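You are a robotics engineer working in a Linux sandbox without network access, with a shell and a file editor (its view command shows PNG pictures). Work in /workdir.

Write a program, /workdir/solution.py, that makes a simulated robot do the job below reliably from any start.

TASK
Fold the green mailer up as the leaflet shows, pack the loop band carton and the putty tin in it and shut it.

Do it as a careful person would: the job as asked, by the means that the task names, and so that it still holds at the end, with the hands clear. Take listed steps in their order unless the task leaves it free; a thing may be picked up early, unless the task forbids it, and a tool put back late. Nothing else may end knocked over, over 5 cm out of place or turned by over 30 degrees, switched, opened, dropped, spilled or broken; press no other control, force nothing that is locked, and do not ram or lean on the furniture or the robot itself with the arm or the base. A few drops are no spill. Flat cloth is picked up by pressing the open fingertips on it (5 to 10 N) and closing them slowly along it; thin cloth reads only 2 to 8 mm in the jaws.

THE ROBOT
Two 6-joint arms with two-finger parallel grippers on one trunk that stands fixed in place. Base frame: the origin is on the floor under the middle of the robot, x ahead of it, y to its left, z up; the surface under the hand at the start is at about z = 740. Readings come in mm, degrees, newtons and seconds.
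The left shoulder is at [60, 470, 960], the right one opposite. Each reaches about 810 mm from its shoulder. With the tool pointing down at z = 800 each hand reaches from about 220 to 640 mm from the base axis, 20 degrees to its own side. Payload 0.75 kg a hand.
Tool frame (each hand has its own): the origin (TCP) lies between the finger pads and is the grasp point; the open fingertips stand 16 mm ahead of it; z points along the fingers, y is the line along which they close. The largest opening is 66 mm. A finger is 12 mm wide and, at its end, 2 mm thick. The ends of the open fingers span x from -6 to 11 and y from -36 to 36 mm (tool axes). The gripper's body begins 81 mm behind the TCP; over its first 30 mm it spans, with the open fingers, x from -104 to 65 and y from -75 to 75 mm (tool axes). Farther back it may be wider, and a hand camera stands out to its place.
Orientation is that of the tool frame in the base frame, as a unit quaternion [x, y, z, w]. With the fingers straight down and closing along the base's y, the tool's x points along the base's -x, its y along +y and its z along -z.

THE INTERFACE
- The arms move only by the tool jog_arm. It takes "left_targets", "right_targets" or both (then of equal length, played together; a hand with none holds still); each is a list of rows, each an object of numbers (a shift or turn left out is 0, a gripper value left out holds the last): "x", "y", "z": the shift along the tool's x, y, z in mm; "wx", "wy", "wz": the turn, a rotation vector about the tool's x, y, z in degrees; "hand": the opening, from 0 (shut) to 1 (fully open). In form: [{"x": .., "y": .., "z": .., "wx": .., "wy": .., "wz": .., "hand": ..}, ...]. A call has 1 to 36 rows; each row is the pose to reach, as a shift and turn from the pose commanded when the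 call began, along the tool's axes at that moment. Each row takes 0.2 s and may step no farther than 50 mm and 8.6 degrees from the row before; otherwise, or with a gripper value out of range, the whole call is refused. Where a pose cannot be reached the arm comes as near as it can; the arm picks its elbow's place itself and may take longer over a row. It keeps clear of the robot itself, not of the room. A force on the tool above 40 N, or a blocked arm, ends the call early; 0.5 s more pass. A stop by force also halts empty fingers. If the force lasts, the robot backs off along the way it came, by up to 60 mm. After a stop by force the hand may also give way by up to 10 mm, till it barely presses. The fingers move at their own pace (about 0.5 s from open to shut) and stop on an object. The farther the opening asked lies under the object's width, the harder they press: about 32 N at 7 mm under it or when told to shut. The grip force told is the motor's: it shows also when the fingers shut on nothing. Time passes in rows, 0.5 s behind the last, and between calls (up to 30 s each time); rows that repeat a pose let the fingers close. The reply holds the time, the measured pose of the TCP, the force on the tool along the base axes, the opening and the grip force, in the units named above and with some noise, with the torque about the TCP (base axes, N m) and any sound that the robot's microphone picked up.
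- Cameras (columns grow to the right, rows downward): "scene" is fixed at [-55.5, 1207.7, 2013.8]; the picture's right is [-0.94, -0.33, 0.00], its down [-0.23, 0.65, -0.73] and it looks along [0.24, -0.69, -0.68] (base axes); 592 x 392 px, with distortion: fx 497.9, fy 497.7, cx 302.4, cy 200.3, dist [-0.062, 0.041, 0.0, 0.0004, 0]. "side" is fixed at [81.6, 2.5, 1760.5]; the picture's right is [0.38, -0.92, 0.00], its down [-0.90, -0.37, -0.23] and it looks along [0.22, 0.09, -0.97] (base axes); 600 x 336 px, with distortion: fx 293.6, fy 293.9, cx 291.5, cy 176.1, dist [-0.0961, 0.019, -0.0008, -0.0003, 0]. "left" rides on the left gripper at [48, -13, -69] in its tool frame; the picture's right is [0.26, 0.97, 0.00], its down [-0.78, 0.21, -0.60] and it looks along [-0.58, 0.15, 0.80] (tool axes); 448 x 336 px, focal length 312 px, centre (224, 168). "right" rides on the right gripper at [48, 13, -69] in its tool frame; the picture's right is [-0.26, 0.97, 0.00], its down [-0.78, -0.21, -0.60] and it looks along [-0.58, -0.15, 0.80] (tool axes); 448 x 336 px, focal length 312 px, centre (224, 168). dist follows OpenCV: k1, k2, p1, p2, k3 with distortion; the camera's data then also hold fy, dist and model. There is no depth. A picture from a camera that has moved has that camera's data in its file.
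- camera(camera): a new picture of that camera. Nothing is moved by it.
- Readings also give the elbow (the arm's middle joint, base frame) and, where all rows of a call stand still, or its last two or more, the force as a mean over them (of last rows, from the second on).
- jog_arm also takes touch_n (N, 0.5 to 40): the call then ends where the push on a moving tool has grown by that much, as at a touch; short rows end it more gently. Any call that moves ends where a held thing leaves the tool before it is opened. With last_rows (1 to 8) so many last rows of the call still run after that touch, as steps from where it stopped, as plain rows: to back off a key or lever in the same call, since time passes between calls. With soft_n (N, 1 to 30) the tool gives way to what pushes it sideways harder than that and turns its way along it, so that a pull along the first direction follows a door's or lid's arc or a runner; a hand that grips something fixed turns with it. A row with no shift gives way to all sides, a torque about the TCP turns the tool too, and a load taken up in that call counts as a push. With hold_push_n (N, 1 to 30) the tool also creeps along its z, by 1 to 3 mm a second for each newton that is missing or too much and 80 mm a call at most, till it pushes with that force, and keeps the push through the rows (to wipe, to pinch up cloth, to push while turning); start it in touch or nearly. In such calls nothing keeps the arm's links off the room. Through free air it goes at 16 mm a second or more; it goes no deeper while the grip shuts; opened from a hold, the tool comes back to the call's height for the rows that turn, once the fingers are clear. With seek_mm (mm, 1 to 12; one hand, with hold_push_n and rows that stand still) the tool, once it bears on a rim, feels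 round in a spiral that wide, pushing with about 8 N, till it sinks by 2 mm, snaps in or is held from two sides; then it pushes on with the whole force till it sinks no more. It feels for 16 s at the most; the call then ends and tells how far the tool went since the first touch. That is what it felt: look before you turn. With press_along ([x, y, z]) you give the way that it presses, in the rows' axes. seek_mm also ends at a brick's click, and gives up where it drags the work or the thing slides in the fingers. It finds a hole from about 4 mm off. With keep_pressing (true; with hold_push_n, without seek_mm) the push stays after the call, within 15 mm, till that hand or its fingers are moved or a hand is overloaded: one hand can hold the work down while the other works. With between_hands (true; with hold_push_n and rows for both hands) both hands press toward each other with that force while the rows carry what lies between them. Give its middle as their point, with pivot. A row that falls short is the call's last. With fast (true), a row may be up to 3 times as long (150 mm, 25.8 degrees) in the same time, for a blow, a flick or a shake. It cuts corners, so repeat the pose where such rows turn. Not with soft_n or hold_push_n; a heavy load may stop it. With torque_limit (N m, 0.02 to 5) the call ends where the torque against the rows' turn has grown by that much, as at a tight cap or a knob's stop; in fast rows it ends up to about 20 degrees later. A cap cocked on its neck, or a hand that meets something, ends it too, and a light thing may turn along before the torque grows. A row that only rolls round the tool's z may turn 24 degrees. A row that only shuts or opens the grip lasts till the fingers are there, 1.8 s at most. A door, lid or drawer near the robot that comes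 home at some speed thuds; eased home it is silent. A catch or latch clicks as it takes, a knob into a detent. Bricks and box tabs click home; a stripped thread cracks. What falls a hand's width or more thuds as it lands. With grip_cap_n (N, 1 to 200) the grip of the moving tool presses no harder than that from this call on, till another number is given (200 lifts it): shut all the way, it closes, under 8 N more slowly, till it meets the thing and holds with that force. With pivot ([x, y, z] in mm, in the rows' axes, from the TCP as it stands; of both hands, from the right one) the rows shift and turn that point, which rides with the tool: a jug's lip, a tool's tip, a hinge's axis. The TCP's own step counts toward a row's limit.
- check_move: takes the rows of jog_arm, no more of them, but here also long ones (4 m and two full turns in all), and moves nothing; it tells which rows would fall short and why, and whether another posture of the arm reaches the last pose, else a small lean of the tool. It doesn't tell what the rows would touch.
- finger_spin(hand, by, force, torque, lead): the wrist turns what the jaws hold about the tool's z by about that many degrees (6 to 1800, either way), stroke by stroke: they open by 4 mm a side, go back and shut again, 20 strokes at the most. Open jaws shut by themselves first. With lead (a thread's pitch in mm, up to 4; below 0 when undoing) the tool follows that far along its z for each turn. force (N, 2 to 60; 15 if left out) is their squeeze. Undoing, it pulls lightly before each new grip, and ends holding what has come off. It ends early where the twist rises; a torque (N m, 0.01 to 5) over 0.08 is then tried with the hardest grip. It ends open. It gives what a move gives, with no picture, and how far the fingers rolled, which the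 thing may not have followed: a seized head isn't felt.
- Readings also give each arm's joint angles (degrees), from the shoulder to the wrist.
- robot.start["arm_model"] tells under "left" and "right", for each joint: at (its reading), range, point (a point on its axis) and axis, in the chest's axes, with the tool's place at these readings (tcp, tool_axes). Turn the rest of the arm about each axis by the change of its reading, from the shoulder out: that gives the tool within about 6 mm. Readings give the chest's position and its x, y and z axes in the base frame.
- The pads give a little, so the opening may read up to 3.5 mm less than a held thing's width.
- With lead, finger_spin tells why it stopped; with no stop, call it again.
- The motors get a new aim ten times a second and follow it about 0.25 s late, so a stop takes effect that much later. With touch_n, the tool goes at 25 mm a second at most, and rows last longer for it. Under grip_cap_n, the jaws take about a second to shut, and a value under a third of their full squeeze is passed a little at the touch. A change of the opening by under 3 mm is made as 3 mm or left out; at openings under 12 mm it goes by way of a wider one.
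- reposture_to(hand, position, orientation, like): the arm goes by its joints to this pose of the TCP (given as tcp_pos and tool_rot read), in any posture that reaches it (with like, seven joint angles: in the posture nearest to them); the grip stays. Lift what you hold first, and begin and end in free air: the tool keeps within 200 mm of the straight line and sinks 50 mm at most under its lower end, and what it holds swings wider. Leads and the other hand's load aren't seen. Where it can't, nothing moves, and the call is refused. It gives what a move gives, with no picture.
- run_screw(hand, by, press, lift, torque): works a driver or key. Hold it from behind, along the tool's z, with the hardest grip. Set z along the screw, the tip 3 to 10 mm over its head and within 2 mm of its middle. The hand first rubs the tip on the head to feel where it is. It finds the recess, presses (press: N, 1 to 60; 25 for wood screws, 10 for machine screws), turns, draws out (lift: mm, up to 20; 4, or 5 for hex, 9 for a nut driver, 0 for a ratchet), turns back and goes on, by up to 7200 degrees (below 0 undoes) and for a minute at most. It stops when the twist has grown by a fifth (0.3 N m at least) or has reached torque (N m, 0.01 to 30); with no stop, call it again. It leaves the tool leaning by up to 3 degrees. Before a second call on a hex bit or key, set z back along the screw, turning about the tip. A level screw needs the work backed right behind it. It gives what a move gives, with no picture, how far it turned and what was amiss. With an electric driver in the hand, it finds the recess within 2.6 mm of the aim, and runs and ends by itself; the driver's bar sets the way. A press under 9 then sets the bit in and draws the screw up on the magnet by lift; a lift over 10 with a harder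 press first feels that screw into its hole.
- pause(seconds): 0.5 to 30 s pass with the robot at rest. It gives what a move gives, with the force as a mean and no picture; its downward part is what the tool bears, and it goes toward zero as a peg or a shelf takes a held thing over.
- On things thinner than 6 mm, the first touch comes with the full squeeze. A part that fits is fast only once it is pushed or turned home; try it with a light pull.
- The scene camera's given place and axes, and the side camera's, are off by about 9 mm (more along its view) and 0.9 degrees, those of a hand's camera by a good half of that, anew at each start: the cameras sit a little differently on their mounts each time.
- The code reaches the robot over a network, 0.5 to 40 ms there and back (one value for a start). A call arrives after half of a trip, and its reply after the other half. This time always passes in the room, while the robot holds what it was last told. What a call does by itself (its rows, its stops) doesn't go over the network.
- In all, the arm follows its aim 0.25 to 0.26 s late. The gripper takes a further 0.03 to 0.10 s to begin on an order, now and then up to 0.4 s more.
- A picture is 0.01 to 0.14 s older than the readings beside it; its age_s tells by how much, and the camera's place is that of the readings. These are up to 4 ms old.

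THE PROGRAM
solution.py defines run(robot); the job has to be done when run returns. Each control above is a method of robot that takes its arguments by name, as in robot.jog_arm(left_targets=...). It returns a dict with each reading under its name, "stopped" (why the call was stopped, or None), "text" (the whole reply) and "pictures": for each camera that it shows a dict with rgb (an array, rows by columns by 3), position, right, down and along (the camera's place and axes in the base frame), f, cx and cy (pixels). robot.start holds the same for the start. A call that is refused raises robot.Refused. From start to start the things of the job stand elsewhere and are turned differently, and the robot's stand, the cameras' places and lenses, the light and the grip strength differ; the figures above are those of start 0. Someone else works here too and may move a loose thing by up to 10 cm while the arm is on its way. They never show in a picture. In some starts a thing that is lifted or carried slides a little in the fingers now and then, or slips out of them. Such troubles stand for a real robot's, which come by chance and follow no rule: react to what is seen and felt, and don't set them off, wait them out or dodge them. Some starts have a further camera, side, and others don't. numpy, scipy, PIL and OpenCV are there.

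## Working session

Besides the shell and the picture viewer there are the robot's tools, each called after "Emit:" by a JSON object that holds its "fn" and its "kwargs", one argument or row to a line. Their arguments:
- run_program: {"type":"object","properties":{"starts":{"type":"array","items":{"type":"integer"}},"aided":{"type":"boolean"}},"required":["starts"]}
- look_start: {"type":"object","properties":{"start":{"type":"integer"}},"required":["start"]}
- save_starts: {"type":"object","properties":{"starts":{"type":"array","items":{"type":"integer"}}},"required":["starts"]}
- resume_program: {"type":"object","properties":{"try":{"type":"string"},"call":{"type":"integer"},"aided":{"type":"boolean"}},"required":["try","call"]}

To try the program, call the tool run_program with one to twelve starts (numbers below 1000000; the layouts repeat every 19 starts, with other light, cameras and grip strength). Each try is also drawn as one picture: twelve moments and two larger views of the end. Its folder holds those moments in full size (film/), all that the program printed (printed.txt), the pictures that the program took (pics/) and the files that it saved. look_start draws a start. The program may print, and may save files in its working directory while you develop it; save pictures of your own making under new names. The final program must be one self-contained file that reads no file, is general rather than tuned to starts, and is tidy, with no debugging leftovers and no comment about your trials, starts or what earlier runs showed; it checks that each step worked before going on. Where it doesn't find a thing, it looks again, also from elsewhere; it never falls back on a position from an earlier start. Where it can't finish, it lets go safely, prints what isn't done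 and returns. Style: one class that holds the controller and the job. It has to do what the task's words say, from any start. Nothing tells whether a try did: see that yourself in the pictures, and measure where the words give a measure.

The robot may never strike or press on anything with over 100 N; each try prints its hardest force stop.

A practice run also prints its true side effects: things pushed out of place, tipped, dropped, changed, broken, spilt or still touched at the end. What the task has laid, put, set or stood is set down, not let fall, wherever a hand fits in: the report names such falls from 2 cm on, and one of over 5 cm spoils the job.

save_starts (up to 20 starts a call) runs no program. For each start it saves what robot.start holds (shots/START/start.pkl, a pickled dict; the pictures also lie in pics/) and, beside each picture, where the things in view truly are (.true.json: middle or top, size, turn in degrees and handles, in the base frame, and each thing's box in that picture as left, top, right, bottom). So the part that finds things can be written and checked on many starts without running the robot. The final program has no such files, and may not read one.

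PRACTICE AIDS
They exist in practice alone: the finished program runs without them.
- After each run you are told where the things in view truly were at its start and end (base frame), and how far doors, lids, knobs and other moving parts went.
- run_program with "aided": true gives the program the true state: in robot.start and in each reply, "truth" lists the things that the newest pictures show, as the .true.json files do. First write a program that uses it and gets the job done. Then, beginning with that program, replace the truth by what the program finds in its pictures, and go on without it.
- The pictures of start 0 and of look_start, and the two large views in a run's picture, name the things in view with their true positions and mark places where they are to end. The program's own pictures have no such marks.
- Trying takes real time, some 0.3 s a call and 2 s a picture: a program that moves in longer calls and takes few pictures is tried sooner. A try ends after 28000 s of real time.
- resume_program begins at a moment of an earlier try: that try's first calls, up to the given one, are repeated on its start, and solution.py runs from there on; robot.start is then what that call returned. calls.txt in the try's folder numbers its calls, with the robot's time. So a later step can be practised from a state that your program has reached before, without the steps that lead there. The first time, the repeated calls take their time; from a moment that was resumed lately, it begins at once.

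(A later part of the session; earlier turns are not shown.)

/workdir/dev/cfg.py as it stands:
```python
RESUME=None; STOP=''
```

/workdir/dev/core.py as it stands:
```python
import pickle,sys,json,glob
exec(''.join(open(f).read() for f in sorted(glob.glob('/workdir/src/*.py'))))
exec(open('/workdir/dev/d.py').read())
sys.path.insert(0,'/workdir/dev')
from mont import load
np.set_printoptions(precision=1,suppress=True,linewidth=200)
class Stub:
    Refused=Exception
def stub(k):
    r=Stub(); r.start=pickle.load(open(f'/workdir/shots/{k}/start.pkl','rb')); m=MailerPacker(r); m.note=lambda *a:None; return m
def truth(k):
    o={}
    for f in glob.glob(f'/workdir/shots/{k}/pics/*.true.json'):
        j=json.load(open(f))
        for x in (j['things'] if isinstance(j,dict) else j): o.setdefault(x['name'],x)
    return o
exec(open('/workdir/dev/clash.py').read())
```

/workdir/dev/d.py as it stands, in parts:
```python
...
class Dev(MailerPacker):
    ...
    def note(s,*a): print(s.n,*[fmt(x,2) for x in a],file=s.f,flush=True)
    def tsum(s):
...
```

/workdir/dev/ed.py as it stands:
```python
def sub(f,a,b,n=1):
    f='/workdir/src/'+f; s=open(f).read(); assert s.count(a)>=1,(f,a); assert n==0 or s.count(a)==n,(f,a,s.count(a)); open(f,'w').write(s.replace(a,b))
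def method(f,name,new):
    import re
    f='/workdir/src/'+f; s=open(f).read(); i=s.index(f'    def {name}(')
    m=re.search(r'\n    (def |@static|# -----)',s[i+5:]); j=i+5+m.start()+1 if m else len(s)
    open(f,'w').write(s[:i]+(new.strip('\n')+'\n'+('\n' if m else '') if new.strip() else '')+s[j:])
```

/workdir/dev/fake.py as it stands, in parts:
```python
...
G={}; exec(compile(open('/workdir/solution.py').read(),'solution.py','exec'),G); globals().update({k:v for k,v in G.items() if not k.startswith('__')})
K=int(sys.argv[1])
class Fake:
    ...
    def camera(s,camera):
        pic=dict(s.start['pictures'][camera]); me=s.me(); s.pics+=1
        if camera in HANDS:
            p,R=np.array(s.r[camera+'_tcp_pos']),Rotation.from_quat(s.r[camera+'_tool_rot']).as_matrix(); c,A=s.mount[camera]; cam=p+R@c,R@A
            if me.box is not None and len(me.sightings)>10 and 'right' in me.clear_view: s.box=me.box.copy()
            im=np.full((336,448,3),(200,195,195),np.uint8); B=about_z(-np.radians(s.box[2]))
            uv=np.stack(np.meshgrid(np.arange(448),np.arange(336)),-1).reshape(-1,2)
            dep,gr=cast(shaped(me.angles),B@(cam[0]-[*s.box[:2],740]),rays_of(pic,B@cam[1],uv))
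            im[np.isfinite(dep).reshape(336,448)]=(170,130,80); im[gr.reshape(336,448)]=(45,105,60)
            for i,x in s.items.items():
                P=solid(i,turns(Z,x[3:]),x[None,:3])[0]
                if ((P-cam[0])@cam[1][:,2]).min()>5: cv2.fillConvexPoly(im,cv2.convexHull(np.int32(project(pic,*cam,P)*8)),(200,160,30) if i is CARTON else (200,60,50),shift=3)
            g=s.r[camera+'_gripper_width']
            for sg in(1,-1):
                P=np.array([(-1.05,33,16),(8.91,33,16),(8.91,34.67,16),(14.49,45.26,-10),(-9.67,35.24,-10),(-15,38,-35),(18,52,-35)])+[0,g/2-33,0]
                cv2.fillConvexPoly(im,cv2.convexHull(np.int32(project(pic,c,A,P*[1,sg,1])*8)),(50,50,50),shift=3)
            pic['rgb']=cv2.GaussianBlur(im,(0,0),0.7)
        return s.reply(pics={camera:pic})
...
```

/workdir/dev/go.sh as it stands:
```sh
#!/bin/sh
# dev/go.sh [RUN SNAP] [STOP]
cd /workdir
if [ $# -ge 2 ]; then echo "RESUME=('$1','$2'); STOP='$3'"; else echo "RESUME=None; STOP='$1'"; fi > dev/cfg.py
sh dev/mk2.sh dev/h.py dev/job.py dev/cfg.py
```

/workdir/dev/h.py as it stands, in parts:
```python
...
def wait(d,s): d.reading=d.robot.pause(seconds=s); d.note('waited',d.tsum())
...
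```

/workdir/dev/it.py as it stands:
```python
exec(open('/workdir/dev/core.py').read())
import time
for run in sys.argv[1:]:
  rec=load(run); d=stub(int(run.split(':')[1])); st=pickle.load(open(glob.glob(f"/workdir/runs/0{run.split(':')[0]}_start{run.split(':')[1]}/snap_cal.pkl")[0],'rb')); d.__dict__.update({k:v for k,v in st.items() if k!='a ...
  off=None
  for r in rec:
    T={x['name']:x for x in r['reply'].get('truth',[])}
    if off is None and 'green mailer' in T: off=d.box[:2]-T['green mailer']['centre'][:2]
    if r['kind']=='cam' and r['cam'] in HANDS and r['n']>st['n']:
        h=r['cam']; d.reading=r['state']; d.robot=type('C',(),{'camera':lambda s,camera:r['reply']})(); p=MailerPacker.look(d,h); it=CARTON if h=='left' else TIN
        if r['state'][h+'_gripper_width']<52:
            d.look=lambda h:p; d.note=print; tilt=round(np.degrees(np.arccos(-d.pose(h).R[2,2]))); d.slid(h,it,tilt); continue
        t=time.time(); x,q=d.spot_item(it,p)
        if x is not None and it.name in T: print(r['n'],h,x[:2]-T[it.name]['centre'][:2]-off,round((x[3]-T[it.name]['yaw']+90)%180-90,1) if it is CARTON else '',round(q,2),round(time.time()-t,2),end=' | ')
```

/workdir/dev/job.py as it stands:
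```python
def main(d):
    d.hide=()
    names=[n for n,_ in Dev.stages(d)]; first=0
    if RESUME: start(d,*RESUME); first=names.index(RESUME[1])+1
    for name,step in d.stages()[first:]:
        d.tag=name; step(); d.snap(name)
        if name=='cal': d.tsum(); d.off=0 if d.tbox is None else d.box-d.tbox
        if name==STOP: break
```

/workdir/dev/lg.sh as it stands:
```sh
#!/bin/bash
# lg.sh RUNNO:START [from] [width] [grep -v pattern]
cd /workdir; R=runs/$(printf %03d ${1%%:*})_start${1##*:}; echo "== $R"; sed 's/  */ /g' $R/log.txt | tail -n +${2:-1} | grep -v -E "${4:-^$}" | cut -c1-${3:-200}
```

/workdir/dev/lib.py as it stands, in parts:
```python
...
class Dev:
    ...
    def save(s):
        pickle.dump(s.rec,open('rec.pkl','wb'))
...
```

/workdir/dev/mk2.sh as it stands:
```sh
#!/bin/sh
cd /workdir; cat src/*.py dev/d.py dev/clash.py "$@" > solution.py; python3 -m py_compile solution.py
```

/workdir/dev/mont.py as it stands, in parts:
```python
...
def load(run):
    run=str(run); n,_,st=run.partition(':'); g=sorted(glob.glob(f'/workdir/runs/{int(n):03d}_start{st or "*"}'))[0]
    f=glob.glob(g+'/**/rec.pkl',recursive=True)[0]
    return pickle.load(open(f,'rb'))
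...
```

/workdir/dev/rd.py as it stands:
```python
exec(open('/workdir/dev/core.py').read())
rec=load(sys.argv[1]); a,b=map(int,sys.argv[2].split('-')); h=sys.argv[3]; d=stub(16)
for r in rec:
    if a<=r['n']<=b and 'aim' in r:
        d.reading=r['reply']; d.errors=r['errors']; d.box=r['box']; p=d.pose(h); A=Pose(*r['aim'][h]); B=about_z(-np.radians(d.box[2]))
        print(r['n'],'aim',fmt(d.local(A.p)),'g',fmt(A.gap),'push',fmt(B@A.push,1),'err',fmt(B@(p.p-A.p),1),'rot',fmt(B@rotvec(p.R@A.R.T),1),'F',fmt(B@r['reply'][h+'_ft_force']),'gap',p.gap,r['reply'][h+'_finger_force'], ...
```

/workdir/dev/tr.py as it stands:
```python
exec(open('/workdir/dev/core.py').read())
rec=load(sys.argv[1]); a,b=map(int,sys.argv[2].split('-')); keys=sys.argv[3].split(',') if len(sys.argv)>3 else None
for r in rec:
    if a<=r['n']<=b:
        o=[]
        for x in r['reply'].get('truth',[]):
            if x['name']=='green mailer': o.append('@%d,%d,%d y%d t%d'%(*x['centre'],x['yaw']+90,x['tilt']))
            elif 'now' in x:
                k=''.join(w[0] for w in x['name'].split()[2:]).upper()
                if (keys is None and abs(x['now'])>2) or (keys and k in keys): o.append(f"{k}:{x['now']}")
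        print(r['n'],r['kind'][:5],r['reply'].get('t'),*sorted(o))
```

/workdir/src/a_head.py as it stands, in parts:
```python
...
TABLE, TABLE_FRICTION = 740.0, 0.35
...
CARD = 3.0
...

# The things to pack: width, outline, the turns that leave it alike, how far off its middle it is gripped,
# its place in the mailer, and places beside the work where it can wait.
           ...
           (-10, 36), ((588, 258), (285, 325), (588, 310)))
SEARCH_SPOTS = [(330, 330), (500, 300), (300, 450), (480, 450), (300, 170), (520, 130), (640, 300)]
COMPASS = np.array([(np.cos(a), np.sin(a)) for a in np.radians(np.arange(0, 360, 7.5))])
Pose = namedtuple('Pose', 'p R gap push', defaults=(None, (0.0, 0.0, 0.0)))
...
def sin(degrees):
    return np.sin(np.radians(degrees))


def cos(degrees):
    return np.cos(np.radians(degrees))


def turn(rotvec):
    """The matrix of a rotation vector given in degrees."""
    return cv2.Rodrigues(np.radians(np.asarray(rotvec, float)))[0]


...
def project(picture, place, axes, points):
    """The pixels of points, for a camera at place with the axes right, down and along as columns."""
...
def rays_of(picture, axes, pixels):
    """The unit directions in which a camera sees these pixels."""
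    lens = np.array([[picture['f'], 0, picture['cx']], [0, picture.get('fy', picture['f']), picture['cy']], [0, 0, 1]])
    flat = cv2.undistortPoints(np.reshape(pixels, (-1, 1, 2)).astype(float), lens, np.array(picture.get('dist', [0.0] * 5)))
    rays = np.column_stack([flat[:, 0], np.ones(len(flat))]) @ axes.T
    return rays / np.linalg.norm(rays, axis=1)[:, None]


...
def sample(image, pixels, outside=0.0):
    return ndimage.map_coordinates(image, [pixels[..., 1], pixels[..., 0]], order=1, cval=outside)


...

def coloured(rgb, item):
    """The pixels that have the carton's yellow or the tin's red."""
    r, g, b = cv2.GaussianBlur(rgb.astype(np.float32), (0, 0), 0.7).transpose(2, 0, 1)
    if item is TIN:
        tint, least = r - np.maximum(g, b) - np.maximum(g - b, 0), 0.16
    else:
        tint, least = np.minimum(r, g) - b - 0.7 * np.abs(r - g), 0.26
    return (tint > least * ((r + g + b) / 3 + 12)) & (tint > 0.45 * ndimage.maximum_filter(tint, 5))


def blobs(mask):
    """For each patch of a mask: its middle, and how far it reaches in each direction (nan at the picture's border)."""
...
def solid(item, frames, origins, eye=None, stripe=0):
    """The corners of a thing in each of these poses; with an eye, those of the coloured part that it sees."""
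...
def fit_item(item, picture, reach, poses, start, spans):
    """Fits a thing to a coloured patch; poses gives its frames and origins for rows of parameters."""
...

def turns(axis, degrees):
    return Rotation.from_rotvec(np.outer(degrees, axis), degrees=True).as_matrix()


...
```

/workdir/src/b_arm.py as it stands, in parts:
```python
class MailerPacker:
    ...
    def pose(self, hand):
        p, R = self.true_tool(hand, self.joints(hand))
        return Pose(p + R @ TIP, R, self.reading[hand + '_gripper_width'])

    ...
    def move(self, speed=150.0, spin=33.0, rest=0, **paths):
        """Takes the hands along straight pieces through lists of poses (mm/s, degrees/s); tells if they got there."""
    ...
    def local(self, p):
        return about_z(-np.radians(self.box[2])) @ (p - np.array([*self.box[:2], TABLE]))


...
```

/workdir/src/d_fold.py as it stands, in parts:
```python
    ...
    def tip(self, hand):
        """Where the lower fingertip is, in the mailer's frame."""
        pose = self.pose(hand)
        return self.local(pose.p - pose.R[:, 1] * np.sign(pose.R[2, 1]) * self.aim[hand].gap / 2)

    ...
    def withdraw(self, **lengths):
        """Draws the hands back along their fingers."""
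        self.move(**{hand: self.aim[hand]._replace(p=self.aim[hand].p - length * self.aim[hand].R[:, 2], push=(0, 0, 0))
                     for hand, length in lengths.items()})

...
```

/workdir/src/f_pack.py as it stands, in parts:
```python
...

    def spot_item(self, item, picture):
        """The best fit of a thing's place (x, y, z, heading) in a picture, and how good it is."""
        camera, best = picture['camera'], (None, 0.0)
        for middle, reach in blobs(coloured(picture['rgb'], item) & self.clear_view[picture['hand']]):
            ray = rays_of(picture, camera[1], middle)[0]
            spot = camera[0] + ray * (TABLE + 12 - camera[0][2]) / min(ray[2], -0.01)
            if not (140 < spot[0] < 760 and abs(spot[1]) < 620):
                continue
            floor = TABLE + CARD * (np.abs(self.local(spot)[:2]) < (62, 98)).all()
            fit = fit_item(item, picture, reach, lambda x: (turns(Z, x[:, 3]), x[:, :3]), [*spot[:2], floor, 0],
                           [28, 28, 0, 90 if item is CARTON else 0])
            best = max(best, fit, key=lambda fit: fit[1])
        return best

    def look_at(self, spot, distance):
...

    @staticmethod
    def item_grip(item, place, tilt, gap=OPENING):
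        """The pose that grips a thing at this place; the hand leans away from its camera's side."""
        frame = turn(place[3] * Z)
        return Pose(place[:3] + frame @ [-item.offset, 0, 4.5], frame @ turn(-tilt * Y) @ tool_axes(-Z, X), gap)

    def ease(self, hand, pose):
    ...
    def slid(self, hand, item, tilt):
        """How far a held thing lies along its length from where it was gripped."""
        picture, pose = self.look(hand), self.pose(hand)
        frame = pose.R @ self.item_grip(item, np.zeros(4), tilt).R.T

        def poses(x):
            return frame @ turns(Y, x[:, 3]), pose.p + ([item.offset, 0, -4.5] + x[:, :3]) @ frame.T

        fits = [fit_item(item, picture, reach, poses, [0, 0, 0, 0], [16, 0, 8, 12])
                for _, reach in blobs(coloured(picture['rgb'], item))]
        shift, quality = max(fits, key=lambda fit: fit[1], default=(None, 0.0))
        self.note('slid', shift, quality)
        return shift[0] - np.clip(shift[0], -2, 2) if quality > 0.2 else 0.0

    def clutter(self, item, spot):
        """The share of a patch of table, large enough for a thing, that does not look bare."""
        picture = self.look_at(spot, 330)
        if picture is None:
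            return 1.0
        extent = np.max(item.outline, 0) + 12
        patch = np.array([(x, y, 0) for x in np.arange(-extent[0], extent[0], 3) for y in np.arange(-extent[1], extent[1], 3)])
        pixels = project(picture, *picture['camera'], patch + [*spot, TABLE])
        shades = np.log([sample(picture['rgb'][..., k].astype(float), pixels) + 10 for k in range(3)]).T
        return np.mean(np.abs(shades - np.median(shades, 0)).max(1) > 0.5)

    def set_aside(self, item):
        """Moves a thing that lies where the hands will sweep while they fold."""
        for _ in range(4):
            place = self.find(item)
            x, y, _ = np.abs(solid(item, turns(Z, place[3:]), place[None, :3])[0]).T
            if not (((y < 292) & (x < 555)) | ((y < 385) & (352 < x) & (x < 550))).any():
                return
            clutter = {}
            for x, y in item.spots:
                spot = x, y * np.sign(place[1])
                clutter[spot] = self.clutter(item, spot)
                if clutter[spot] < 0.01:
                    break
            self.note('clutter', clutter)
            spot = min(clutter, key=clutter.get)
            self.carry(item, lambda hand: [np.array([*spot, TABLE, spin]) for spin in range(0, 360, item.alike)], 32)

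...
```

```bash
cd /workdir; python3 - <<'E'
import re
f='/workdir/src/a_head.py'; s=open(f).read()
i=s.index('def coloured('); j=s.index('def turns(')
s=s[:i]+'''def tint(rgb, item):
    """How much each pixel has of the carton's yellow or the tin's red; above 1 it has that colour."""
    r, g, b = cv2.GaussianBlur(rgb.astype(np.float32), (0, 0), 0.7).transpose(2, 0, 1)
    if item is TIN:
        excess = (r - np.maximum(g, b) - np.maximum(g - b, 0)) / 0.16
    else:
        excess = (np.minimum(r, g) - b - 0.7 * np.abs(r - g)) / 0.26
    return excess / ((r + g + b) / 3 + 12) * (excess > 0.45 * ndimage.maximum_filter(excess, 5))


def patches(mask):
    """The pixels of each patch of a mask."""
    mask = ndimage.binary_opening(mask, np.ones((2, 2)))
    labels, count = ndimage.label(ndimage.binary_dilation(mask, iterations=3))
    found = (np.argwhere(mask & (labels == k + 1))[:, ::-1] for k in range(count))
    return [patch for patch in found if len(patch) > 80]


def grid_search(score, start, spans):
    """The parameters, within spans of start, that score highest; score takes rows of them and a slack in pixels."""
    x, spans = np.array(start, float), np.array(spans, float)
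    for count, slack in ((8, 6.0), (3, 4.0), (3, 2.5), (3, 2.0)):
        steps = [np.linspace(-span, span, 2 * count + 1 if span else 1) for span in spans]
        tries = x + np.stack(np.meshgrid(*steps), -1).reshape(-1, len(x))
        scores = score(tries, slack)
        x, spans = tries[scores.argmax()], spans * 1.3 / count
    return x, scores.max()


def placed(points, frames, origins):
    """A thing's points for each of these poses."""
    return origins[:, None] + points @ frames.transpose(0, 2, 1)


def fit_tin(picture, patch, poses, start, spans):
    """The pose at which the tin's picture holds a red patch and touches it from the most sides, and that share."""
    far = patch[(patch @ COMPASS.T).argmax(0)]
    whole = ((far >= 2) & (far <= np.subtract(picture['rgb'].shape[1::-1], 3))).all(1)
    reach = (far * COMPASS).sum(1)[whole] + 0.3

    def score(x, slack):
        pixels = project(picture, *picture['camera'], placed(TIN.corners, *poses(x)))
        over = (reach - (pixels @ COMPASS[whole].T).max(1)) / slack
        return (1 - np.where(over > 0, over ** 2, np.minimum(over ** 2, 1))).sum(1) / len(COMPASS)

    return grid_search(score, start, spans)


def fit_carton(picture, patch, poses, start, spans):
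    """The pose at which the print on the carton's top, yellow with a dark stripe, fits best near a patch, and how well."""
    light = cv2.GaussianBlur(picture['rgb'][..., 1].astype(np.float32), (0, 0), 0.7)
    level = np.percentile(light[patch[:, 1], patch[:, 0]], 70)
    yellow = np.clip(tint(picture['rgb'], CARTON) - 0.5, 0, 1) * np.clip(light / level, 0, 1)
    dark = np.clip(3.5 - 5 * light / level, 0, 1) * np.clip(1 - 3 * yellow, 0, 1) * np.clip(1 - 2 * picture['green'], 0, 1)
    u, v = PRINT_SPOTS[:, 0], PRINT_SPOTS[:, 1]
    on_top, striped = (np.abs(u) < 50) & (np.abs(v) < 25), v > 25 - STRIPE
    weights = np.where(on_top & ~striped, 1.0, -0.5), np.where(striped, np.where(on_top, 1.0, -0.5), 0.0)
    fits = []
    for way in (1, -1):
        def score(x, slack):
            pixels = project(picture, *picture['camera'], placed(PRINT_SPOTS * [way, way, 1], *poses(x)))
            return sum(sample(cv2.GaussianBlur(np.float32(image * picture['usable']), (0, 0), slack / 3), pixels) @ weight
                       for image, weight in zip((yellow, dark), weights)) / on_top.sum()

        fits.append(grid_search(score, start, spans))
    return max(fits, key=lambda fit: fit[1])


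'''+s[j:]
i=s.index('# The things to pack:'); j=s.index('SEARCH_SPOTS')
s=s[:i]+'''# The things to pack: width, corners, the turns that leave it alike, how far off its middle it is gripped,
# its place in the mailer, and places beside the work where it can wait.
Item = namedtuple('Item', 'name width corners alike offset berth spots')
ITEM_HEIGHT, STRIPE = 19.0, 17.0
CARTON = Item('loop band carton', 50.0, np.array([(u, v, w) for u in (-50, 50) for v in (-25, 25) for w in (0, ITEM_HEIGHT)]),
              180, 15.0, (2, 36), ((290, 362), (290, 420), (260, 345)))
TIN = Item('putty tin', 56.0, np.array([(28 * np.cos(a), 28 * np.sin(a), w) for a in np.radians(range(0, 360, 15))
                                        for w in (0, ITEM_HEIGHT)]), 30, 0.0, (-10, 36), ((588, 258), (285, 325), (588, 310)))
PRINT_SPOTS = np.array([(side * u, v, ITEM_HEIGHT) for side in (1, -1) for u in (7, 21, 35, 46, 48.5, 51.5, 54)
                        for v in (-29, -26.5, -23.5, -21, -14, -3, 4, 6.5, 9.5, 12, 21, 23.5, 26.5, 29)])
'''+s[j:]
open(f,'w').write(s)
exec(open('/workdir/dev/ed.py').read())
method('f_pack.py','spot_item','''
    def spot_item(self, item, picture):
        """The best fit of a thing's place (x, y, z, heading) in a picture, and how good it is."""
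        (eye, axes), best = picture['camera'], (None, 0.0)
        for patch in patches(tint(picture['rgb'], item) * picture['usable'] > 1):
            ray = rays_of(picture, axes, patch.mean(0))[0]
            spot = eye + ray * (TABLE + 15 - eye[2]) / min(ray[2], -0.01)
            if 140 < spot[0] < 760 and abs(spot[1]) < 620:
                floor = TABLE + CARD * (np.abs(self.local(spot)[:2]) < (62, 98)).all()
                fit = (fit_carton if item is CARTON else fit_tin)(
                    picture, patch, lambda x: (turns(Z, x[:, 3]), x[:, :3]), [*spot[:2], floor, 0], [28, 28, 0, 90 * (item is CARTON)])
                best = max(best, fit, key=lambda fit: fit[1])
        return best
''')
sub('f_pack.py','''        fits = [fit_item(item, picture, reach, poses, [0, 0, 0, 0], [16, 0, 8, 12])
                for _, reach in blobs(coloured(picture['rgb'], item))]
''','''        fits = [fit_carton(picture, patch, poses, [0, 0, 0, 0], [16, 0, 8, 12])
                for patch in patches(tint(picture['rgb'], item) > 1)]
''')
sub('f_pack.py','np.max(item.outline, 0) + 12','item.corners.max(0) + 12')
sub('f_pack.py','solid(item, turns(Z, place[3:]), place[None, :3])[0]','self.corners(item, place)',2)
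sub('f_pack.py','''    @staticmethod
    def item_grip(''','''    @staticmethod
    def corners(item, place):
        return place[:3] + item.corners @ turn(place[3] * Z).T

    @staticmethod
    def item_grip(''')
E
sed -i 's/P=solid(i,turns(Z,x\[3:\]),x\[None,:3\])\[0\]/P=me.corners(i,x)/' dev/fake.py
python3 - <<'E'
f='/workdir/dev/fake.py'; s=open(f).read()
s=s.replace("            g=s.r[camera+'_gripper_width']\n","""                if i is CARTON and ((P-cam[0])@cam[1][:,2]).min()>5: cv2.fillConvexPoly(im,cv2.convexHull(np.int32(project(pic,*cam,x[:3]+np.array([(u,v,19) for u in(-50,50) for v in(8,25)])@turn(x[3]*Z).T)*8)),(50,50,60),shift=3)
            g=s.r[camera+'_gripper_width']
""",1); open(f,'w').write(s)
E
sed -i 's/,round(time.time()-t,2),end/,end/' dev/it.py; python3 dev/it.py 57:3 57:7 56:2 | sed 's/ left//g; s/ right/r/g; s/  */ /g'
```

```text
41 [-0.2 -0.9] 0.2 0.8 | 43 [-0.4 -1. ] 0.2 0.88 | 45 [-0.1 -1.2] 0.2 0.54 | 47 [-0.8 -1.1] 0.2 0.85 | 49 [-1.3 -1.1] 0.2 0.88 | 52 [-1. -1.5] 0.2 0.85 | 54 [-0.8 -1.1] 0.2 0.89 | 61 [-0.5 -0.6] 0.2 0.84 | 63 [-1.1 0.1] 0.2 0.88 | 66 [-0.9 -0.6] 0.2 0.85 | 68 [-0.7 -0.1] 0.2 0.88 | 75 [-1. -1.2] -0.8 0.84 | 77 [-0.9 -1.2] -0.8 0.88 | 41 [-3.5 -0.1] 0.7 0.83 | 43 [-3.8 0.1] 0.7 0.83 | 45 [-4. -0.1] 0.7 0.83 | 47 [-4. 0.3] 0.7 0.82 | 49 [-4.3 -0. ] 0.7 0.82 | 51 [-3.8 0.5] 0.7 0.94 | 54 [-4.1 -0. ] 0.7 0.82 | 56 [-3.4 -0.1] 0.7 0.88 | 58 [-3.7 0.4] 0.7 0.94 | 61 [-3.8 -0.1] 0.7 0.82 | 63 [-3.3 0.2] 0.7 0.93 | slid [1.1 0. 1.9 1.3] 0.4912245149979259
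75 [-4.1 -0.9] 0.9 0.84 | 77r [4.2 2.4] 0.89 | 81r [4.6 2.6] 0.83 | 83r [2.9 2.4] 0.94 | 94r [3.3 4.9] 0.82 | 41 [1.1 1.3] -0.5 0.62 | 43 [0.2 1. ] -0.5 0.75 | 45 [0.6 1.9] -0.5 0.59 | 47 [129.6 92.1] -20.9 0.1 | 49 [0.3 1.4] -0.5 0.7 | 51 [0.4 1.1] -0.5 0.75 | 53 [0.3 0.8] 0.4 0.91 | 56 [0.5 1.3] -0.5 0.7 | 58 [0.4 1.1] -0.5 0.76 | 60 [0.2 0.8] 0.4 0.92 | 63 [0.4 1.4] -0.5 0.7 | 65 [0.5 1.3] -0.5 0.75 | 67 [0.3 0.6] 0.4 0.92 | slid [1.7 0. 1.4 0.6] 0.4914865903792156
79 [-1.1 -1.5] 0.0 0.74 | 81 [-0.3 -0.9] 0.0 0.79 | 83r [1.9 1.6] 0.76 | 87r [1.8 1. ] 0.78 | 89r [-0.3 1.4] 0.65 | 97r [1.4 0.9] 0.76 | 99r [1.4 0.8] 0.66 | 101r [-0.6 1. ] 0.63 | 113r [0.8 1.3] 0.77 | 115r [0.8 1.1] 0.73 | 
```

```bash
cd /workdir; sed -i 's/^K=int(sys.argv\[1\])/K=int(sys.argv[1]); Item.__hash__=lambda s:hash(s.name)/' dev/fake.py; sh dev/go.sh aside; timeout 570 python3 dev/fake.py 3 16 | cut -c1-130; sh dev/go.sh 057_start7 aside
```

```text
calls 78 pics 29 sim s 108 cpu 20
67 peek 238.42,-265.47,740.00,0.00 0.86 grip 238.12,-265.54,740.00,150.00 22 588.00,-258.00,740.00,90.00 
70 gripped 55.00 20.00
73 carried True -0.30,-1.06,-6.93 
78 look putty tin 585.53,-257.55,740.00,0.00 0.92 
78 SNAP aside
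```

Emit:
{"fn": "resume_program", "kwargs": {
  "try": "057_start7",
  "call": 94,
  "aided": true
}}

```text
start 7: the program ran to its end; ended at 261 s after 58 calls; force stops 0; side effects: none; picture: runs/058_start7/film.png
truly, at the start (base frame, mm): green mailer middle [256.0, 30.0, 741.0], turned -66.0 degrees; loop band carton middle [318.0, 348.0, 749.0], turned 154.0 degrees; green mailer inside top [260.0, 31.0, 743.0], turned -66.0 degrees; putty tin middle [349.0, -255.0, 749.0], turned 149.0 degrees; green mailer right wall top middle [324.0, -121.0, 741.0], turned to 0.0 degrees (shut 90.0, open 0.0); green mailer right outer wall middle [310.0, -89.0, 741.0], turned to 0.0 degrees (shut 90.0, open 0.0); green mailer right inner wall middle [338.0, -152.0, 741.0], turned to 0.0 degrees (shut 90.0, open 0.0); green mailer right back ear middle [390.0, -44.0, 741.0], turned to 0.0 degrees (shut 90.0, open 0.0); green mailer right front ear middle [223.0, -120.0, 741.0], turned to -0.0 degrees (shut 90.0, open 0.0); green mailer back wall middle [341.0, 68.0, 741.0], turned to -0.0 degrees (shut 90.0, open 0.0); green mailer right lid wing middle [470.0, 5.0, 741.0], turned to 0.0 degrees (shut 90.0, open 0.0); green mailer front wall middle [172.0, -8.0, 741.0], turned to 0.0 degrees (shut 90.0, open 0.0); green mailer left outer wall middle [203.0, 148.0, 741.0], turned to 0.0 degrees (shut 90.0, open 0.0); green mailer left back ear middle [289.0, 179.0, 741.0], turned to 0.0 degrees (shut 90.0, open 0.0); green mailer lid middle [424.0, 106.0, 741.0], turned to -0.0 degrees (shut 90.0, open 0.0); green mailer left wall top middle [188.0, 180.0, 741.0], turned to 0.0 degrees (shut 90.0, open 0.0)
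truly, at the end (base frame, mm): green mailer middle [466.0, -16.0, 741.0], turned -55.0 degrees; loop band carton middle [286.0, 420.0, 749.0], turned -180.0 degrees; green mailer inside top [470.0, -14.0, 743.0], turned -55.0 degrees; putty tin middle [580.0, -268.0, 749.0], turned 179.0 degrees; green mailer left inner wall middle [353.0, 147.0, 752.0], turned to 1.0 degrees (shut 90.0, open 0.0); green mailer left lid wing middle [467.0, 115.0, 866.0], turned to -29.7 degrees (shut 90.0, open 0.0); green mailer left wall top middle [373.0, 119.0, 748.0], turned to 0.9 degrees (shut 90.0, open 0.0); green mailer left front ear middle [321.0, 32.0, 742.0], turned to 1.1 degrees (shut 90.0, open 0.0); green mailer left outer wall middle [392.0, 91.0, 744.0], turned to 5.3 degrees (shut 90.0, open 0.0); green mailer front wall middle [390.0, -69.0, 742.0], turned to 0.6 degrees (shut 90.0, open 0.0); green mailer left back ear middle [455.0, 124.0, 771.0], turned to -15.2 degrees (shut 90.0, open 0.0); green mailer tuck flap middle [516.0, 18.0, 952.0], turned to 0.3 degrees (shut 90.0, open 0.0); green mailer right front ear middle [460.0, -169.0, 742.0], turned to 1.0 degrees (shut 90.0, open 0.0); green mailer lid middle [519.0, 20.0, 864.0], turned to 5.9 degrees (shut 90.0, open 0.0); green mailer back wall middle [519.0, 20.0, 773.0], turned to 86.1 degrees (shut 90.0, open 0.0); green mailer right outer wall middle [540.0, -123.0, 747.0], turned to 9.8 degrees (shut 90.0, open 0.0)
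truly, parts that move: green mailer right wall top turns from 90 (shut) to 0 (open) degrees: 0 at the start, -0.1 to 0.6 on the way, 0.6 at the end; green mailer right outer wall turns from 90 (shut) to 0 (open) degrees: 0 at the start, -3.4 to 23.7 on the way, 9.8 at the end; green mailer right inner wall turns from 90 (shut) to 0 (open) degrees: 0 at the start, 0 to 0 on the way, -0 at the end; green mailer right back ear turns from 90 (shut) to 0 (open) degrees: 0 at the start, -31.3 to 1.4 on the way, -15 at the end; green mailer right front ear turns from 90 (shut) to 0 (open) degrees: -0 at the start, -0 to 2 on the way, 1 at the end; green mailer back wall turns from 90 (shut) to 0 (open) degrees: -0 at the start, -0 to 136 on the way, 86.1 at the end; green mailer right lid wing turns from 90 (shut) to 0 (open) degrees: 0 at the start, -90.6 to 4 on the way, -44.1 at the end; green mailer front wall turns from 90 (shut) to 0 (open) degrees: 0 at the start, 0 to 0.6 on the way, 0.6 at the end
```

```bash
cd /workdir; bash dev/lg.sh 58:7 1 210; python3 dev/tr.py 58:7 122-152 BW,L,LLW,RLW,ROW | awk 'NR%2' | cut -c1-120
```

```text
== runs/058_start7
97 LOC 263,31,25 d 0.2,-0.4,0.0 sh 0.62 
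105 LOC 300,15,17 d 0.8,-0.2,-0.2 sh 0.67 
113 LOC 302,12,14 d 0.4,0.6,-0.1 sh 0.70 
122 chink 4.00 @295,10,742 y13 t0
125 pry 4.36 0.14,0.59,-1.62 @295,10,742 y13 t0 LLW:43.9
126 pried @295,10,742 y13 t0 LLW:17.6
141 crushed @443,34,741 y18 t0 LBE:-24.5 LLW:-38.4 LOW:5.8 RBE:-25.1 RLW:-23.1 ROW:5.2
147 back @467,-16,742 y36 t0 BW:86.4 L:5.9 LBE:-15.2 LLW:-41.2 LOW:5.6 RLW:-44.1
152 LOC 476,-16,35 d 3.0,-2.0,-0.7 sh 0.48 BW=86(86) LBE=-16(-15) LOW=0(5) LLW=-21(-30) RBE=-22(-15) ROW=0(10) RLW=0(-44)
152 SNAP back
152 , in raise_front
 self.hold('right', self.finger('right', (-25, -85, CARD), 45), 14,
 ~~~~~~~~~^^^^^^^^^^^^^^^^^^^^^^^^^^^^^^^^^^^^^^^^^^^^^^^^^^^^^^^^^
 left=self.finger('left', (-128, -30, 70), 80, 90, OPENING, roll=180))
 ^^^^^^^^^^^^^^^^^^^^^^^^^^^^^^^^^^^^^^^^^^^^^^^^^^^^^^^^^^^^^^^^^^^^^
 File "solution.py", line 961, in hold
 self.swing(**{hand: holder._replace(p=holder.p + 70 * Z)}, **others)
 ~~~~~~~~~~^^^^^^^^^^^^^^^^^^^^^^^^^^^^^^^^^^^^^^^^^^^^^^^^^^^^^^^^^^
 File "solution.py", line 555, in swing
 raise Failed(f'the {hand} hand cannot reach {np.round(goal.p).tolist()}')
<run_path>.Failed: the left hand cannot reach [415.0, -96.0, 816.0]
122 jog_a 178.3 @295,10,742 y13 t0 BW:-0.0 L:0.0 LLW:1.4 RLW:0.3 ROW:0.1
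124 jog_a 181.0 @295,10,742 y13 t0 BW:-0.0 L:0.0 LLW:1.2 RLW:0.3 ROW:0.1
126 jog_a 186.8 @295,10,742 y13 t0 BW:-0.0 L:0.0 LLW:17.6 RLW:0.3 ROW:0.1
128 jog_a 195.8 @296,11,742 y13 t0 BW:-0.0 L:0.0 LLW:17.6 ROW:0.1
130 jog_a 198.5 @296,11,742 y13 t0 BW:-0.0 L:0.0 LLW:17.6 RLW:0.3 ROW:-0.0
132 jog_a 202.1 @296,11,742 y13 t0 BW:-0.0 L:0.0 LLW:20.3 ROW:0.1
134 jog_a 207.7 @289,12,745 y16 t2 BW:50.4 L:11.9 LLW:10.2 ROW:1.7
136 jog_a 217.2 @401,-1,741 y0 t0 L:3.2 LLW:-26.5 RLW:1.3 ROW:-0.1
138 jog_a 219.8 @387,-40,784 y2 t20 L:2.8 LLW:-34.8 RLW:1.3 ROW:-3.4
140 jog_a 223.8 @447,30,750 y23 t4 L:4.6 LLW:-50.3 RLW:4.0 ROW:22.3
142 pause 242.4 @442,36,741 y18 t0 LLW:-38.9 RLW:-23.5 ROW:5.2
144 jog_a 246.1 @456,23,751 y24 t6 BW:135.2 L:9.7 LLW:-50.5 RLW:-77.9 ROW:6.1
146 jog_a 250.5 @449,25,742 y20 t0 BW:134.5 L:10.2 LLW:-43.9 RLW:-44.2
148 jog_a 254.8 @466,-16,741 y35 t0 BW:86.1 L:5.9 LLW:-29.7 RLW:-44.1
150 jog_a 261.2 @466,-16,741 y35 t0 BW:86.1 L:5.9 LLW:-29.7 ROW:9.8
152 cam None @466,-16,741 y35 t0 BW:86.1 L:5.9 LLW:-29.7 ROW:9.8
```

View /workdir/runs/058_start7/film.png

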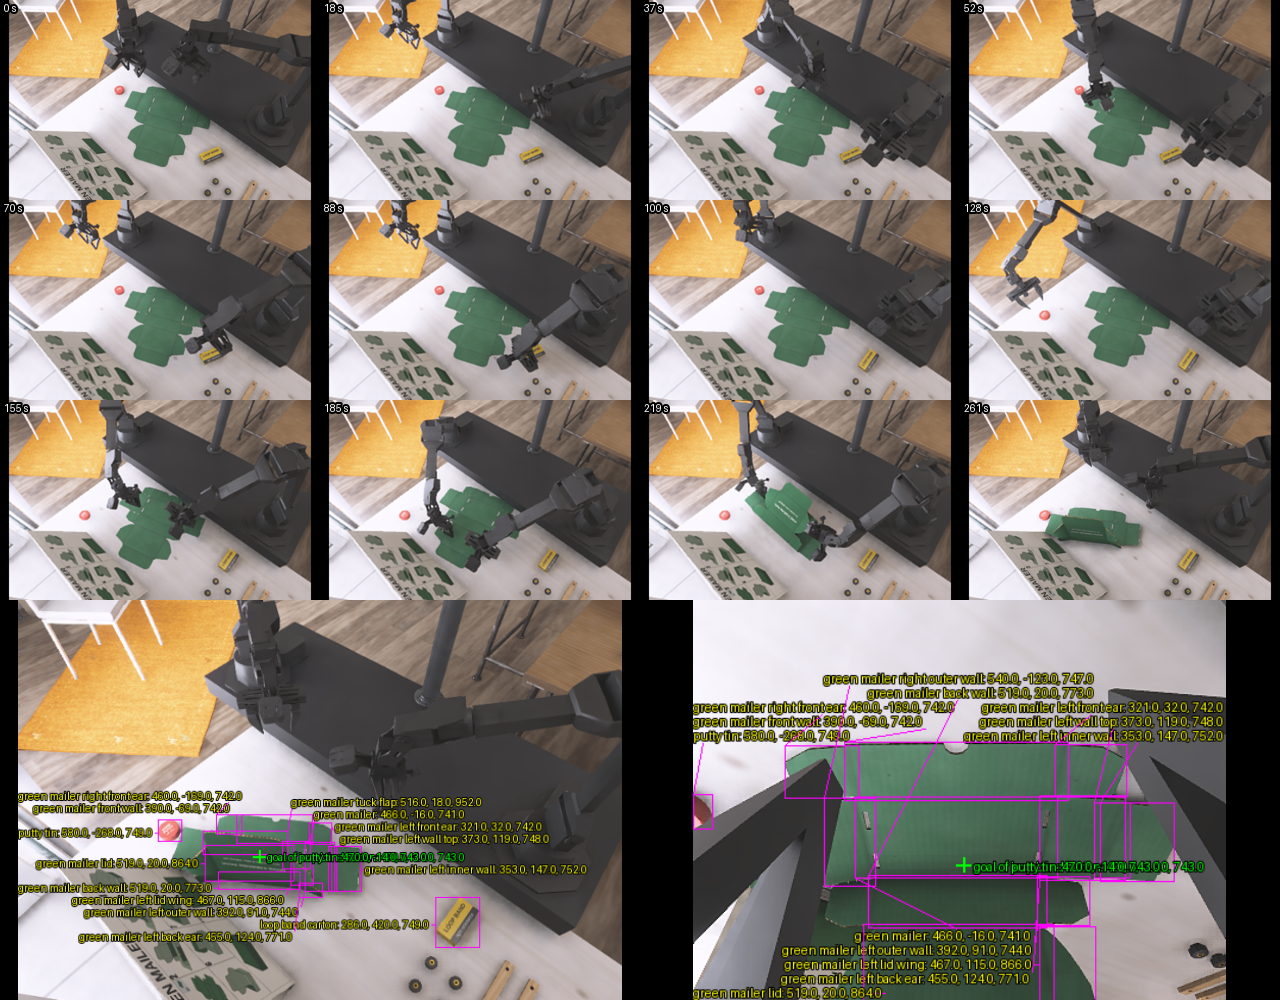

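```bash
cd /workdir; diff <(sed -n '/def raise_back/,/def raise_front/p' runs/041_start16/solution.py) <(sed -n '/def raise_back/,/def raise_front/p' src/d_fold.py) | cut -c1-170; python3 dev/tr.py 58:7 135-141 BW,L,LLW,RLW,ROW,RBE | cut -c1-120; python3 dev/rd.py 58:7 135-140 right | cut -c1-200;  python3 dev/rd.py 58:7 135-140 left | cut -c1-200; ls runs/058_start7/film
```

```text
3a4
>             lid = np.interp(back, (0, 90, 160), (0, -3, -10))
7c8
<             return self.carried(flat, 'left wing', {}, {'left wing': wing, 'back': back, 'lid': -back / 50})
---
>             return self.carried(flat, 'left wing', {}, {'left wing': wing, 'back': back, 'lid': lid})
27a29,30
>         if not self.pinches('left'):
>             return self.retreat()
35,36c38,39
<         self.move(left=[grip(back, -30, 1) for back in (152, 159, 166)],
<                   right=[presser(back, 10) for back in (148, 156, 164)], speed=20, rest=2)
---
>         self.move(left=[grip(back, -30, 1) for back in (150, 156, 162)],
>                   right=[presser(back, 10) for back in (148, 154, 160)], speed=20, rest=2)
38d40
<         self.shot('side')
40c42
<         self.move(left=[grip(back, -30, 1) for back in (159, 150, 140)],
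---
>         self.move(left=[grip(back, -30, 1) for back in (156, 148, 140)],
44c46,47
<         self.move(left=[grip(*a) for a in ((120, -15), (100, -8), (88, -5))], speed=60, spin=25)
---
>         self.swing(right=self.park_pose('right'))
>         self.move(left=[grip(*a) for a in ((120, -15), (100, -8), (91, -5))], speed=60, spin=25)
48c51
<         self.angles.update({'back': 88, 'left wing': -3})
---
>         self.angles.update({'back': 90.0, 'left wing': -4.0, 'left back ear': -30.0, 'right back ear': -30.0})
135 jog_a 212.5 @392,3,745 y2 t2 BW:51.1 L:10.0 LLW:9.5 RBE:1.4 ROW:2.1
136 jog_a 217.2 @401,-1,741 y0 t0 L:3.2 LLW:-26.5 RBE:-0.7 RLW:1.3 ROW:-0.1
137 jog_a 218.9 @404,-8,757 y0 t6 LLW:-29.9 RBE:-9.8 RLW:1.3 ROW:7.6
138 jog_a 219.8 @387,-40,784 y2 t20 L:2.8 LLW:-34.8 RBE:-3.3 RLW:1.3 ROW:-3.4
139 jog_a 222.5 @450,29,754 y25 t6 L:4.3 LLW:-51.7 RBE:-26.7 RLW:1.1 ROW:23.7
140 jog_a 223.8 @447,30,750 y23 t4 L:4.6 LLW:-50.3 RBE:-25.3 RLW:4.0 ROW:22.3
141 jog_a 226.9 @443,34,741 y18 t0 LLW:-38.4 RBE:-25.1 RLW:-23.1 ROW:5.2
135 aim 40,-167,4 g 0 push 0.0,0.0,-12.0 err -5.3,6.3,-1.1 rot 0.0,0.1,0.9 F -8,-2,19 gap 0.0 15.3  []
136 aim -30,-140,4 g 0 push 0.0,0.0,-12.0 err -2.0,2.2,-1.2 rot 0.2,0.9,-0.8 F -6,-2,15 gap 0.0 15.0  []
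137 aim -32,-138,44 g 0 push 0.0,0.0,0.0 err 3.9,-5.3,-4.4 rot -0.5,0.1,-0.6 F 9,1,-12 gap 0.0 15.2  []
138 aim -39,-180,86 g 0 push 0.0,0.0,0.0 err -1.7,10.8,5.3 rot 0.8,0.0,0.4 F 8,12,-8 gap 0.0 15.9  []
139 aim 33,-60,49 g 0 push 0.0,0.0,0.0 err 42.2,-41.2,-1.3 rot -1.2,-0.2,-7.6 F 24,2,-6 gap 0.0 15.6  []
140 aim 23,-60,37 g 0 push 0.0,0.0,-4.0 err 45.6,-43.4,0.7 rot -0.7,-0.7,-7.3 F 19,-4,-2 gap 0.0 15.6  []
135 aim 247,56,135 g 0 push -0.9,0.0,0.4 err 1.8,3.2,-0.3 rot -0.1,0.8,0.4 F -11,8,5 gap 2.1 20.1  []
136 aim -37,121,107 g 0 push -1.1,0.0,-1.6 err -0.4,-1.1,6.6 rot -0.7,-0.4,-0.5 F 5,0,1 gap 2.1 20.2  []
137 aim -37,121,107 g 0 push -1.1,0.0,-1.6 err 0.7,0.6,5.3 rot -0.4,-1.5,-1.0 F 4,2,1 gap 2.5 19.8  []
138 aim -37,121,107 g 0 push -1.1,0.0,-1.6 err -10.7,-10.9,6.5 rot -0.8,-1.0,-2.3 F 1,-7,1 gap 4.0 20.0  []
139 aim -37,121,107 g 0 push -1.1,0.0,-1.6 err -4.0,1.3,2.7 rot 0.2,0.1,-0.8 F -1,4,4 gap 2.5 20.4  []
140 aim -37,121,107 g 0 push -1.1,0.0,-1.6 err -4.4,1.6,2.4 rot 0.3,0.1,-0.9 F -1,6,4 gap 2.5 20.1  []
00_0s.png
01_18s.png
02_37s.png
03_52s.png
04_70s.png
05_88s.png
06_100s.png
07_128s.png
08_155s.png
09_185s.png
10_219s.png
11_261s.png
```

```bash
cd /workdir; python3 -c "
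from PIL import Image
a=Image.open('runs/058_start7/film/10_219s.png'); print(a.size); w,h=a.size; a.crop((int(w*.2),int(h*.15),int(w*.7),int(h*.85))).resize((888,822),Image.LANCZOS).save('dev/a.png')"; python3 dev/rd.py 41:16 66-73 right | cut -c1-120;  python3 dev/rd.py 58:7 131-135 right | cut -c1-120
```

```text
(640, 400)
66 aim -30,-140,4 g 0 push 0.0,0.0,-12.0 err 0.4,0.5,-0.1 rot 0.1,-0.2,0.2 F -4,-4,17 gap 0.0 25.6  []
67 aim -30,-140,4 g 0 push 0.0,0.0,-12.0 err -0.2,1.7,0.1 rot 0.2,-0.2,0.3 F -4,-3,14 gap 0.0 25.6  []
68 aim 53,-160,4 g 0 push 0.0,0.0,-12.0 err -6.1,5.2,-0.1 rot 0.2,0.4,1.3 F -11,-3,20 gap 0.0 25.5  []
69 aim -30,-140,4 g 0 push 0.0,0.0,-12.0 err -4.0,2.7,-0.2 rot 0.2,0.3,1.0 F -7,-4,15 gap 0.0 25.9  []
70 aim -34,-137,44 g 0 push 0.0,0.0,0.0 err 2.8,-0.8,-0.7 rot 0.2,-0.3,-0.5 F 7,5,-8 gap 0.0 25.6  []
71 aim -41,-179,86 g 0 push 0.0,0.0,0.0 err 0.3,-0.3,-0.7 rot 0.3,-0.2,-0.1 F 7,4,-7 gap 0.0 25.8  []
72 aim 33,-60,49 g 0 push 0.0,0.0,0.0 err 0.5,1.7,-0.7 rot -0.1,-0.3,-0.0 F 16,12,-6 gap 0.0 25.5  []
73 aim 23,-60,37 g 0 push 0.0,0.0,-4.0 err 2.4,-0.2,1.5 rot 0.2,-0.4,-0.2 F 11,9,-4 gap 0.0 25.3  []
131 aim -30,-140,4 g 0 push 0.0,0.0,-12.0 err -0.4,0.7,-0.6 rot 0.1,0.0,0.2 F -2,-3,15 gap 0.0 14.6  []
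132 aim -30,-140,4 g 0 push 0.0,0.0,-12.0 err -0.3,0.8,-0.5 rot 0.1,-0.0,0.1 F -4,-3,15 gap 0.0 14.5  []
133 aim -30,-140,4 g 0 push 0.0,0.0,-12.0 err -0.2,0.9,-0.5 rot 0.1,-0.0,0.1 F -4,-2,14 gap 0.0 14.5  []
134 aim -30,-140,4 g 0 push 0.0,0.0,-12.0 err -1.0,2.0,-0.3 rot 0.1,-0.0,0.3 F -4,-1,15 gap 0.0 14.3  []
135 aim 40,-167,4 g 0 push 0.0,0.0,-12.0 err -5.3,6.3,-1.1 rot 0.0,0.1,0.9 F -8,-2,19 gap 0.0 15.3  []
```

View /workdir/dev/a.png

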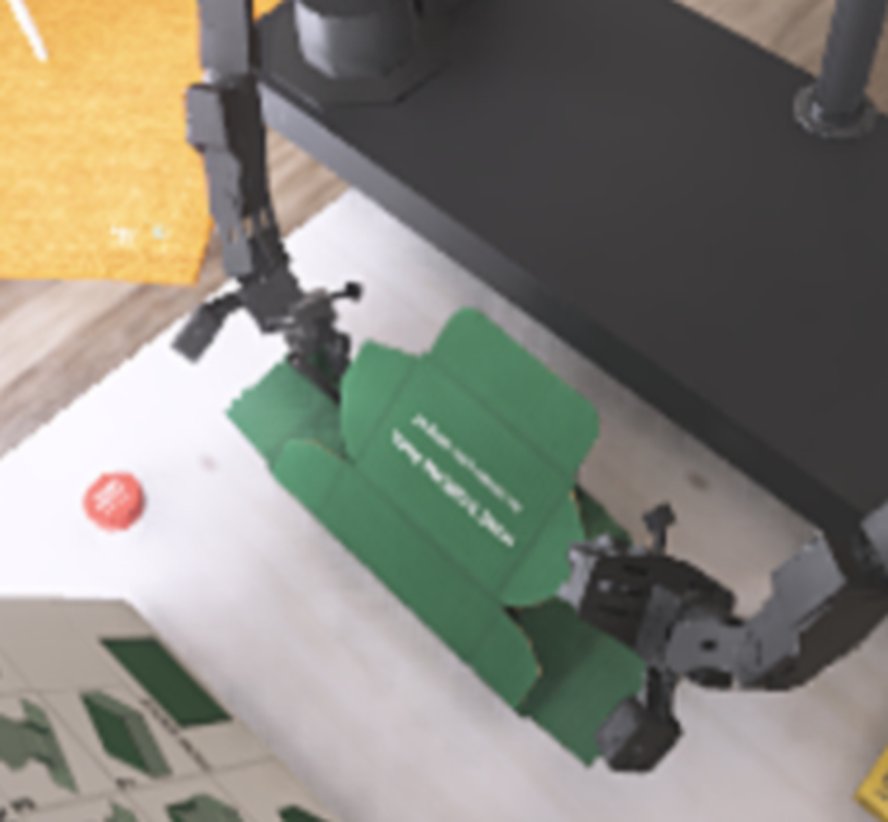

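```bash
cd /workdir; ls -l --time-style=full-iso runs/057_start3 runs/057_start7 runs/058_start7 | grep -E "log.txt|snap|solution|film.png" | awk '{print $7,$9}'; cat > dev/res.py <<'E'
def resume_at(d,run,snap,n,**angles):
    """state of the controller after call n of a run"""
    import glob
    st=pickle.load(open(glob.glob(f'/workdir/runs/{snap}')[0],'rb')); d.__dict__.update(st); d.aim={h:Pose(*a) for h,a in st['aim'].items()}
    rec=pickle.load(open(f'/workdir/runs/{run}/rec.pkl','rb')); last=[r for r in rec if r['n']<=n and 'cmd' in r][-1]
    d.command=dict(last['cmd']); d.aim={h:Pose(*a) for h,a in last['aim'].items()}; d.box=[r for r in rec if r['n']==n+1][0]['box']; d.n=n; d.hide=(); d.angles.update(angles); d.loud=False
E
cat > dev/e36.py <<'E'
def main(d):
    resume_at(d,'058_start7','057_start7/snap_aside.pkl',136)
    def st(t): d.note(t,d.tip('right'),d.reading['right_gripper_width'],d.reading['right_finger_force'],d.tsum())
    st('start'); a=d.aim['right']; up=a.R[:,1]*np.sign(a.R[2,1])
    a=a._replace(p=np.append(d.pose('right').p[:2],a.p[2]),push=(0,0,0)); d.move(right=a,rest=2); st('unloaded')
    d.move(right=a._replace(p=a.p+6*Z),rest=2); st('up6')
    a=a._replace(p=a.p+6*Z+up*7,gap=14.); d.move(right=a,rest=4); st('opened')
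    d.move(right=a._replace(p=a.p+15*Z),rest=2); st('up21')
    d.withdraw(right=30); st('withdrawn')
E
sh dev/mk2.sh dev/h.py dev/res.py dev/e36.py
```

```text
00:00:00.000000000 film.png
17:00:31.502030023 log.txt
16:59:07.502026008 snap_cal.pkl
16:57:52.195591719 solution.py
00:00:00.000000000 film.png
17:02:19.310035177 log.txt
17:00:54.282031112 snap_aside.pkl
16:59:04.430025861 snap_cal.pkl
16:57:53.371799122 solution.py
00:00:00.000000000 film.png
17:13:22.202066868 log.txt
17:13:22.198066868 snap_back.pkl
17:06:54.201620600 solution.py
```

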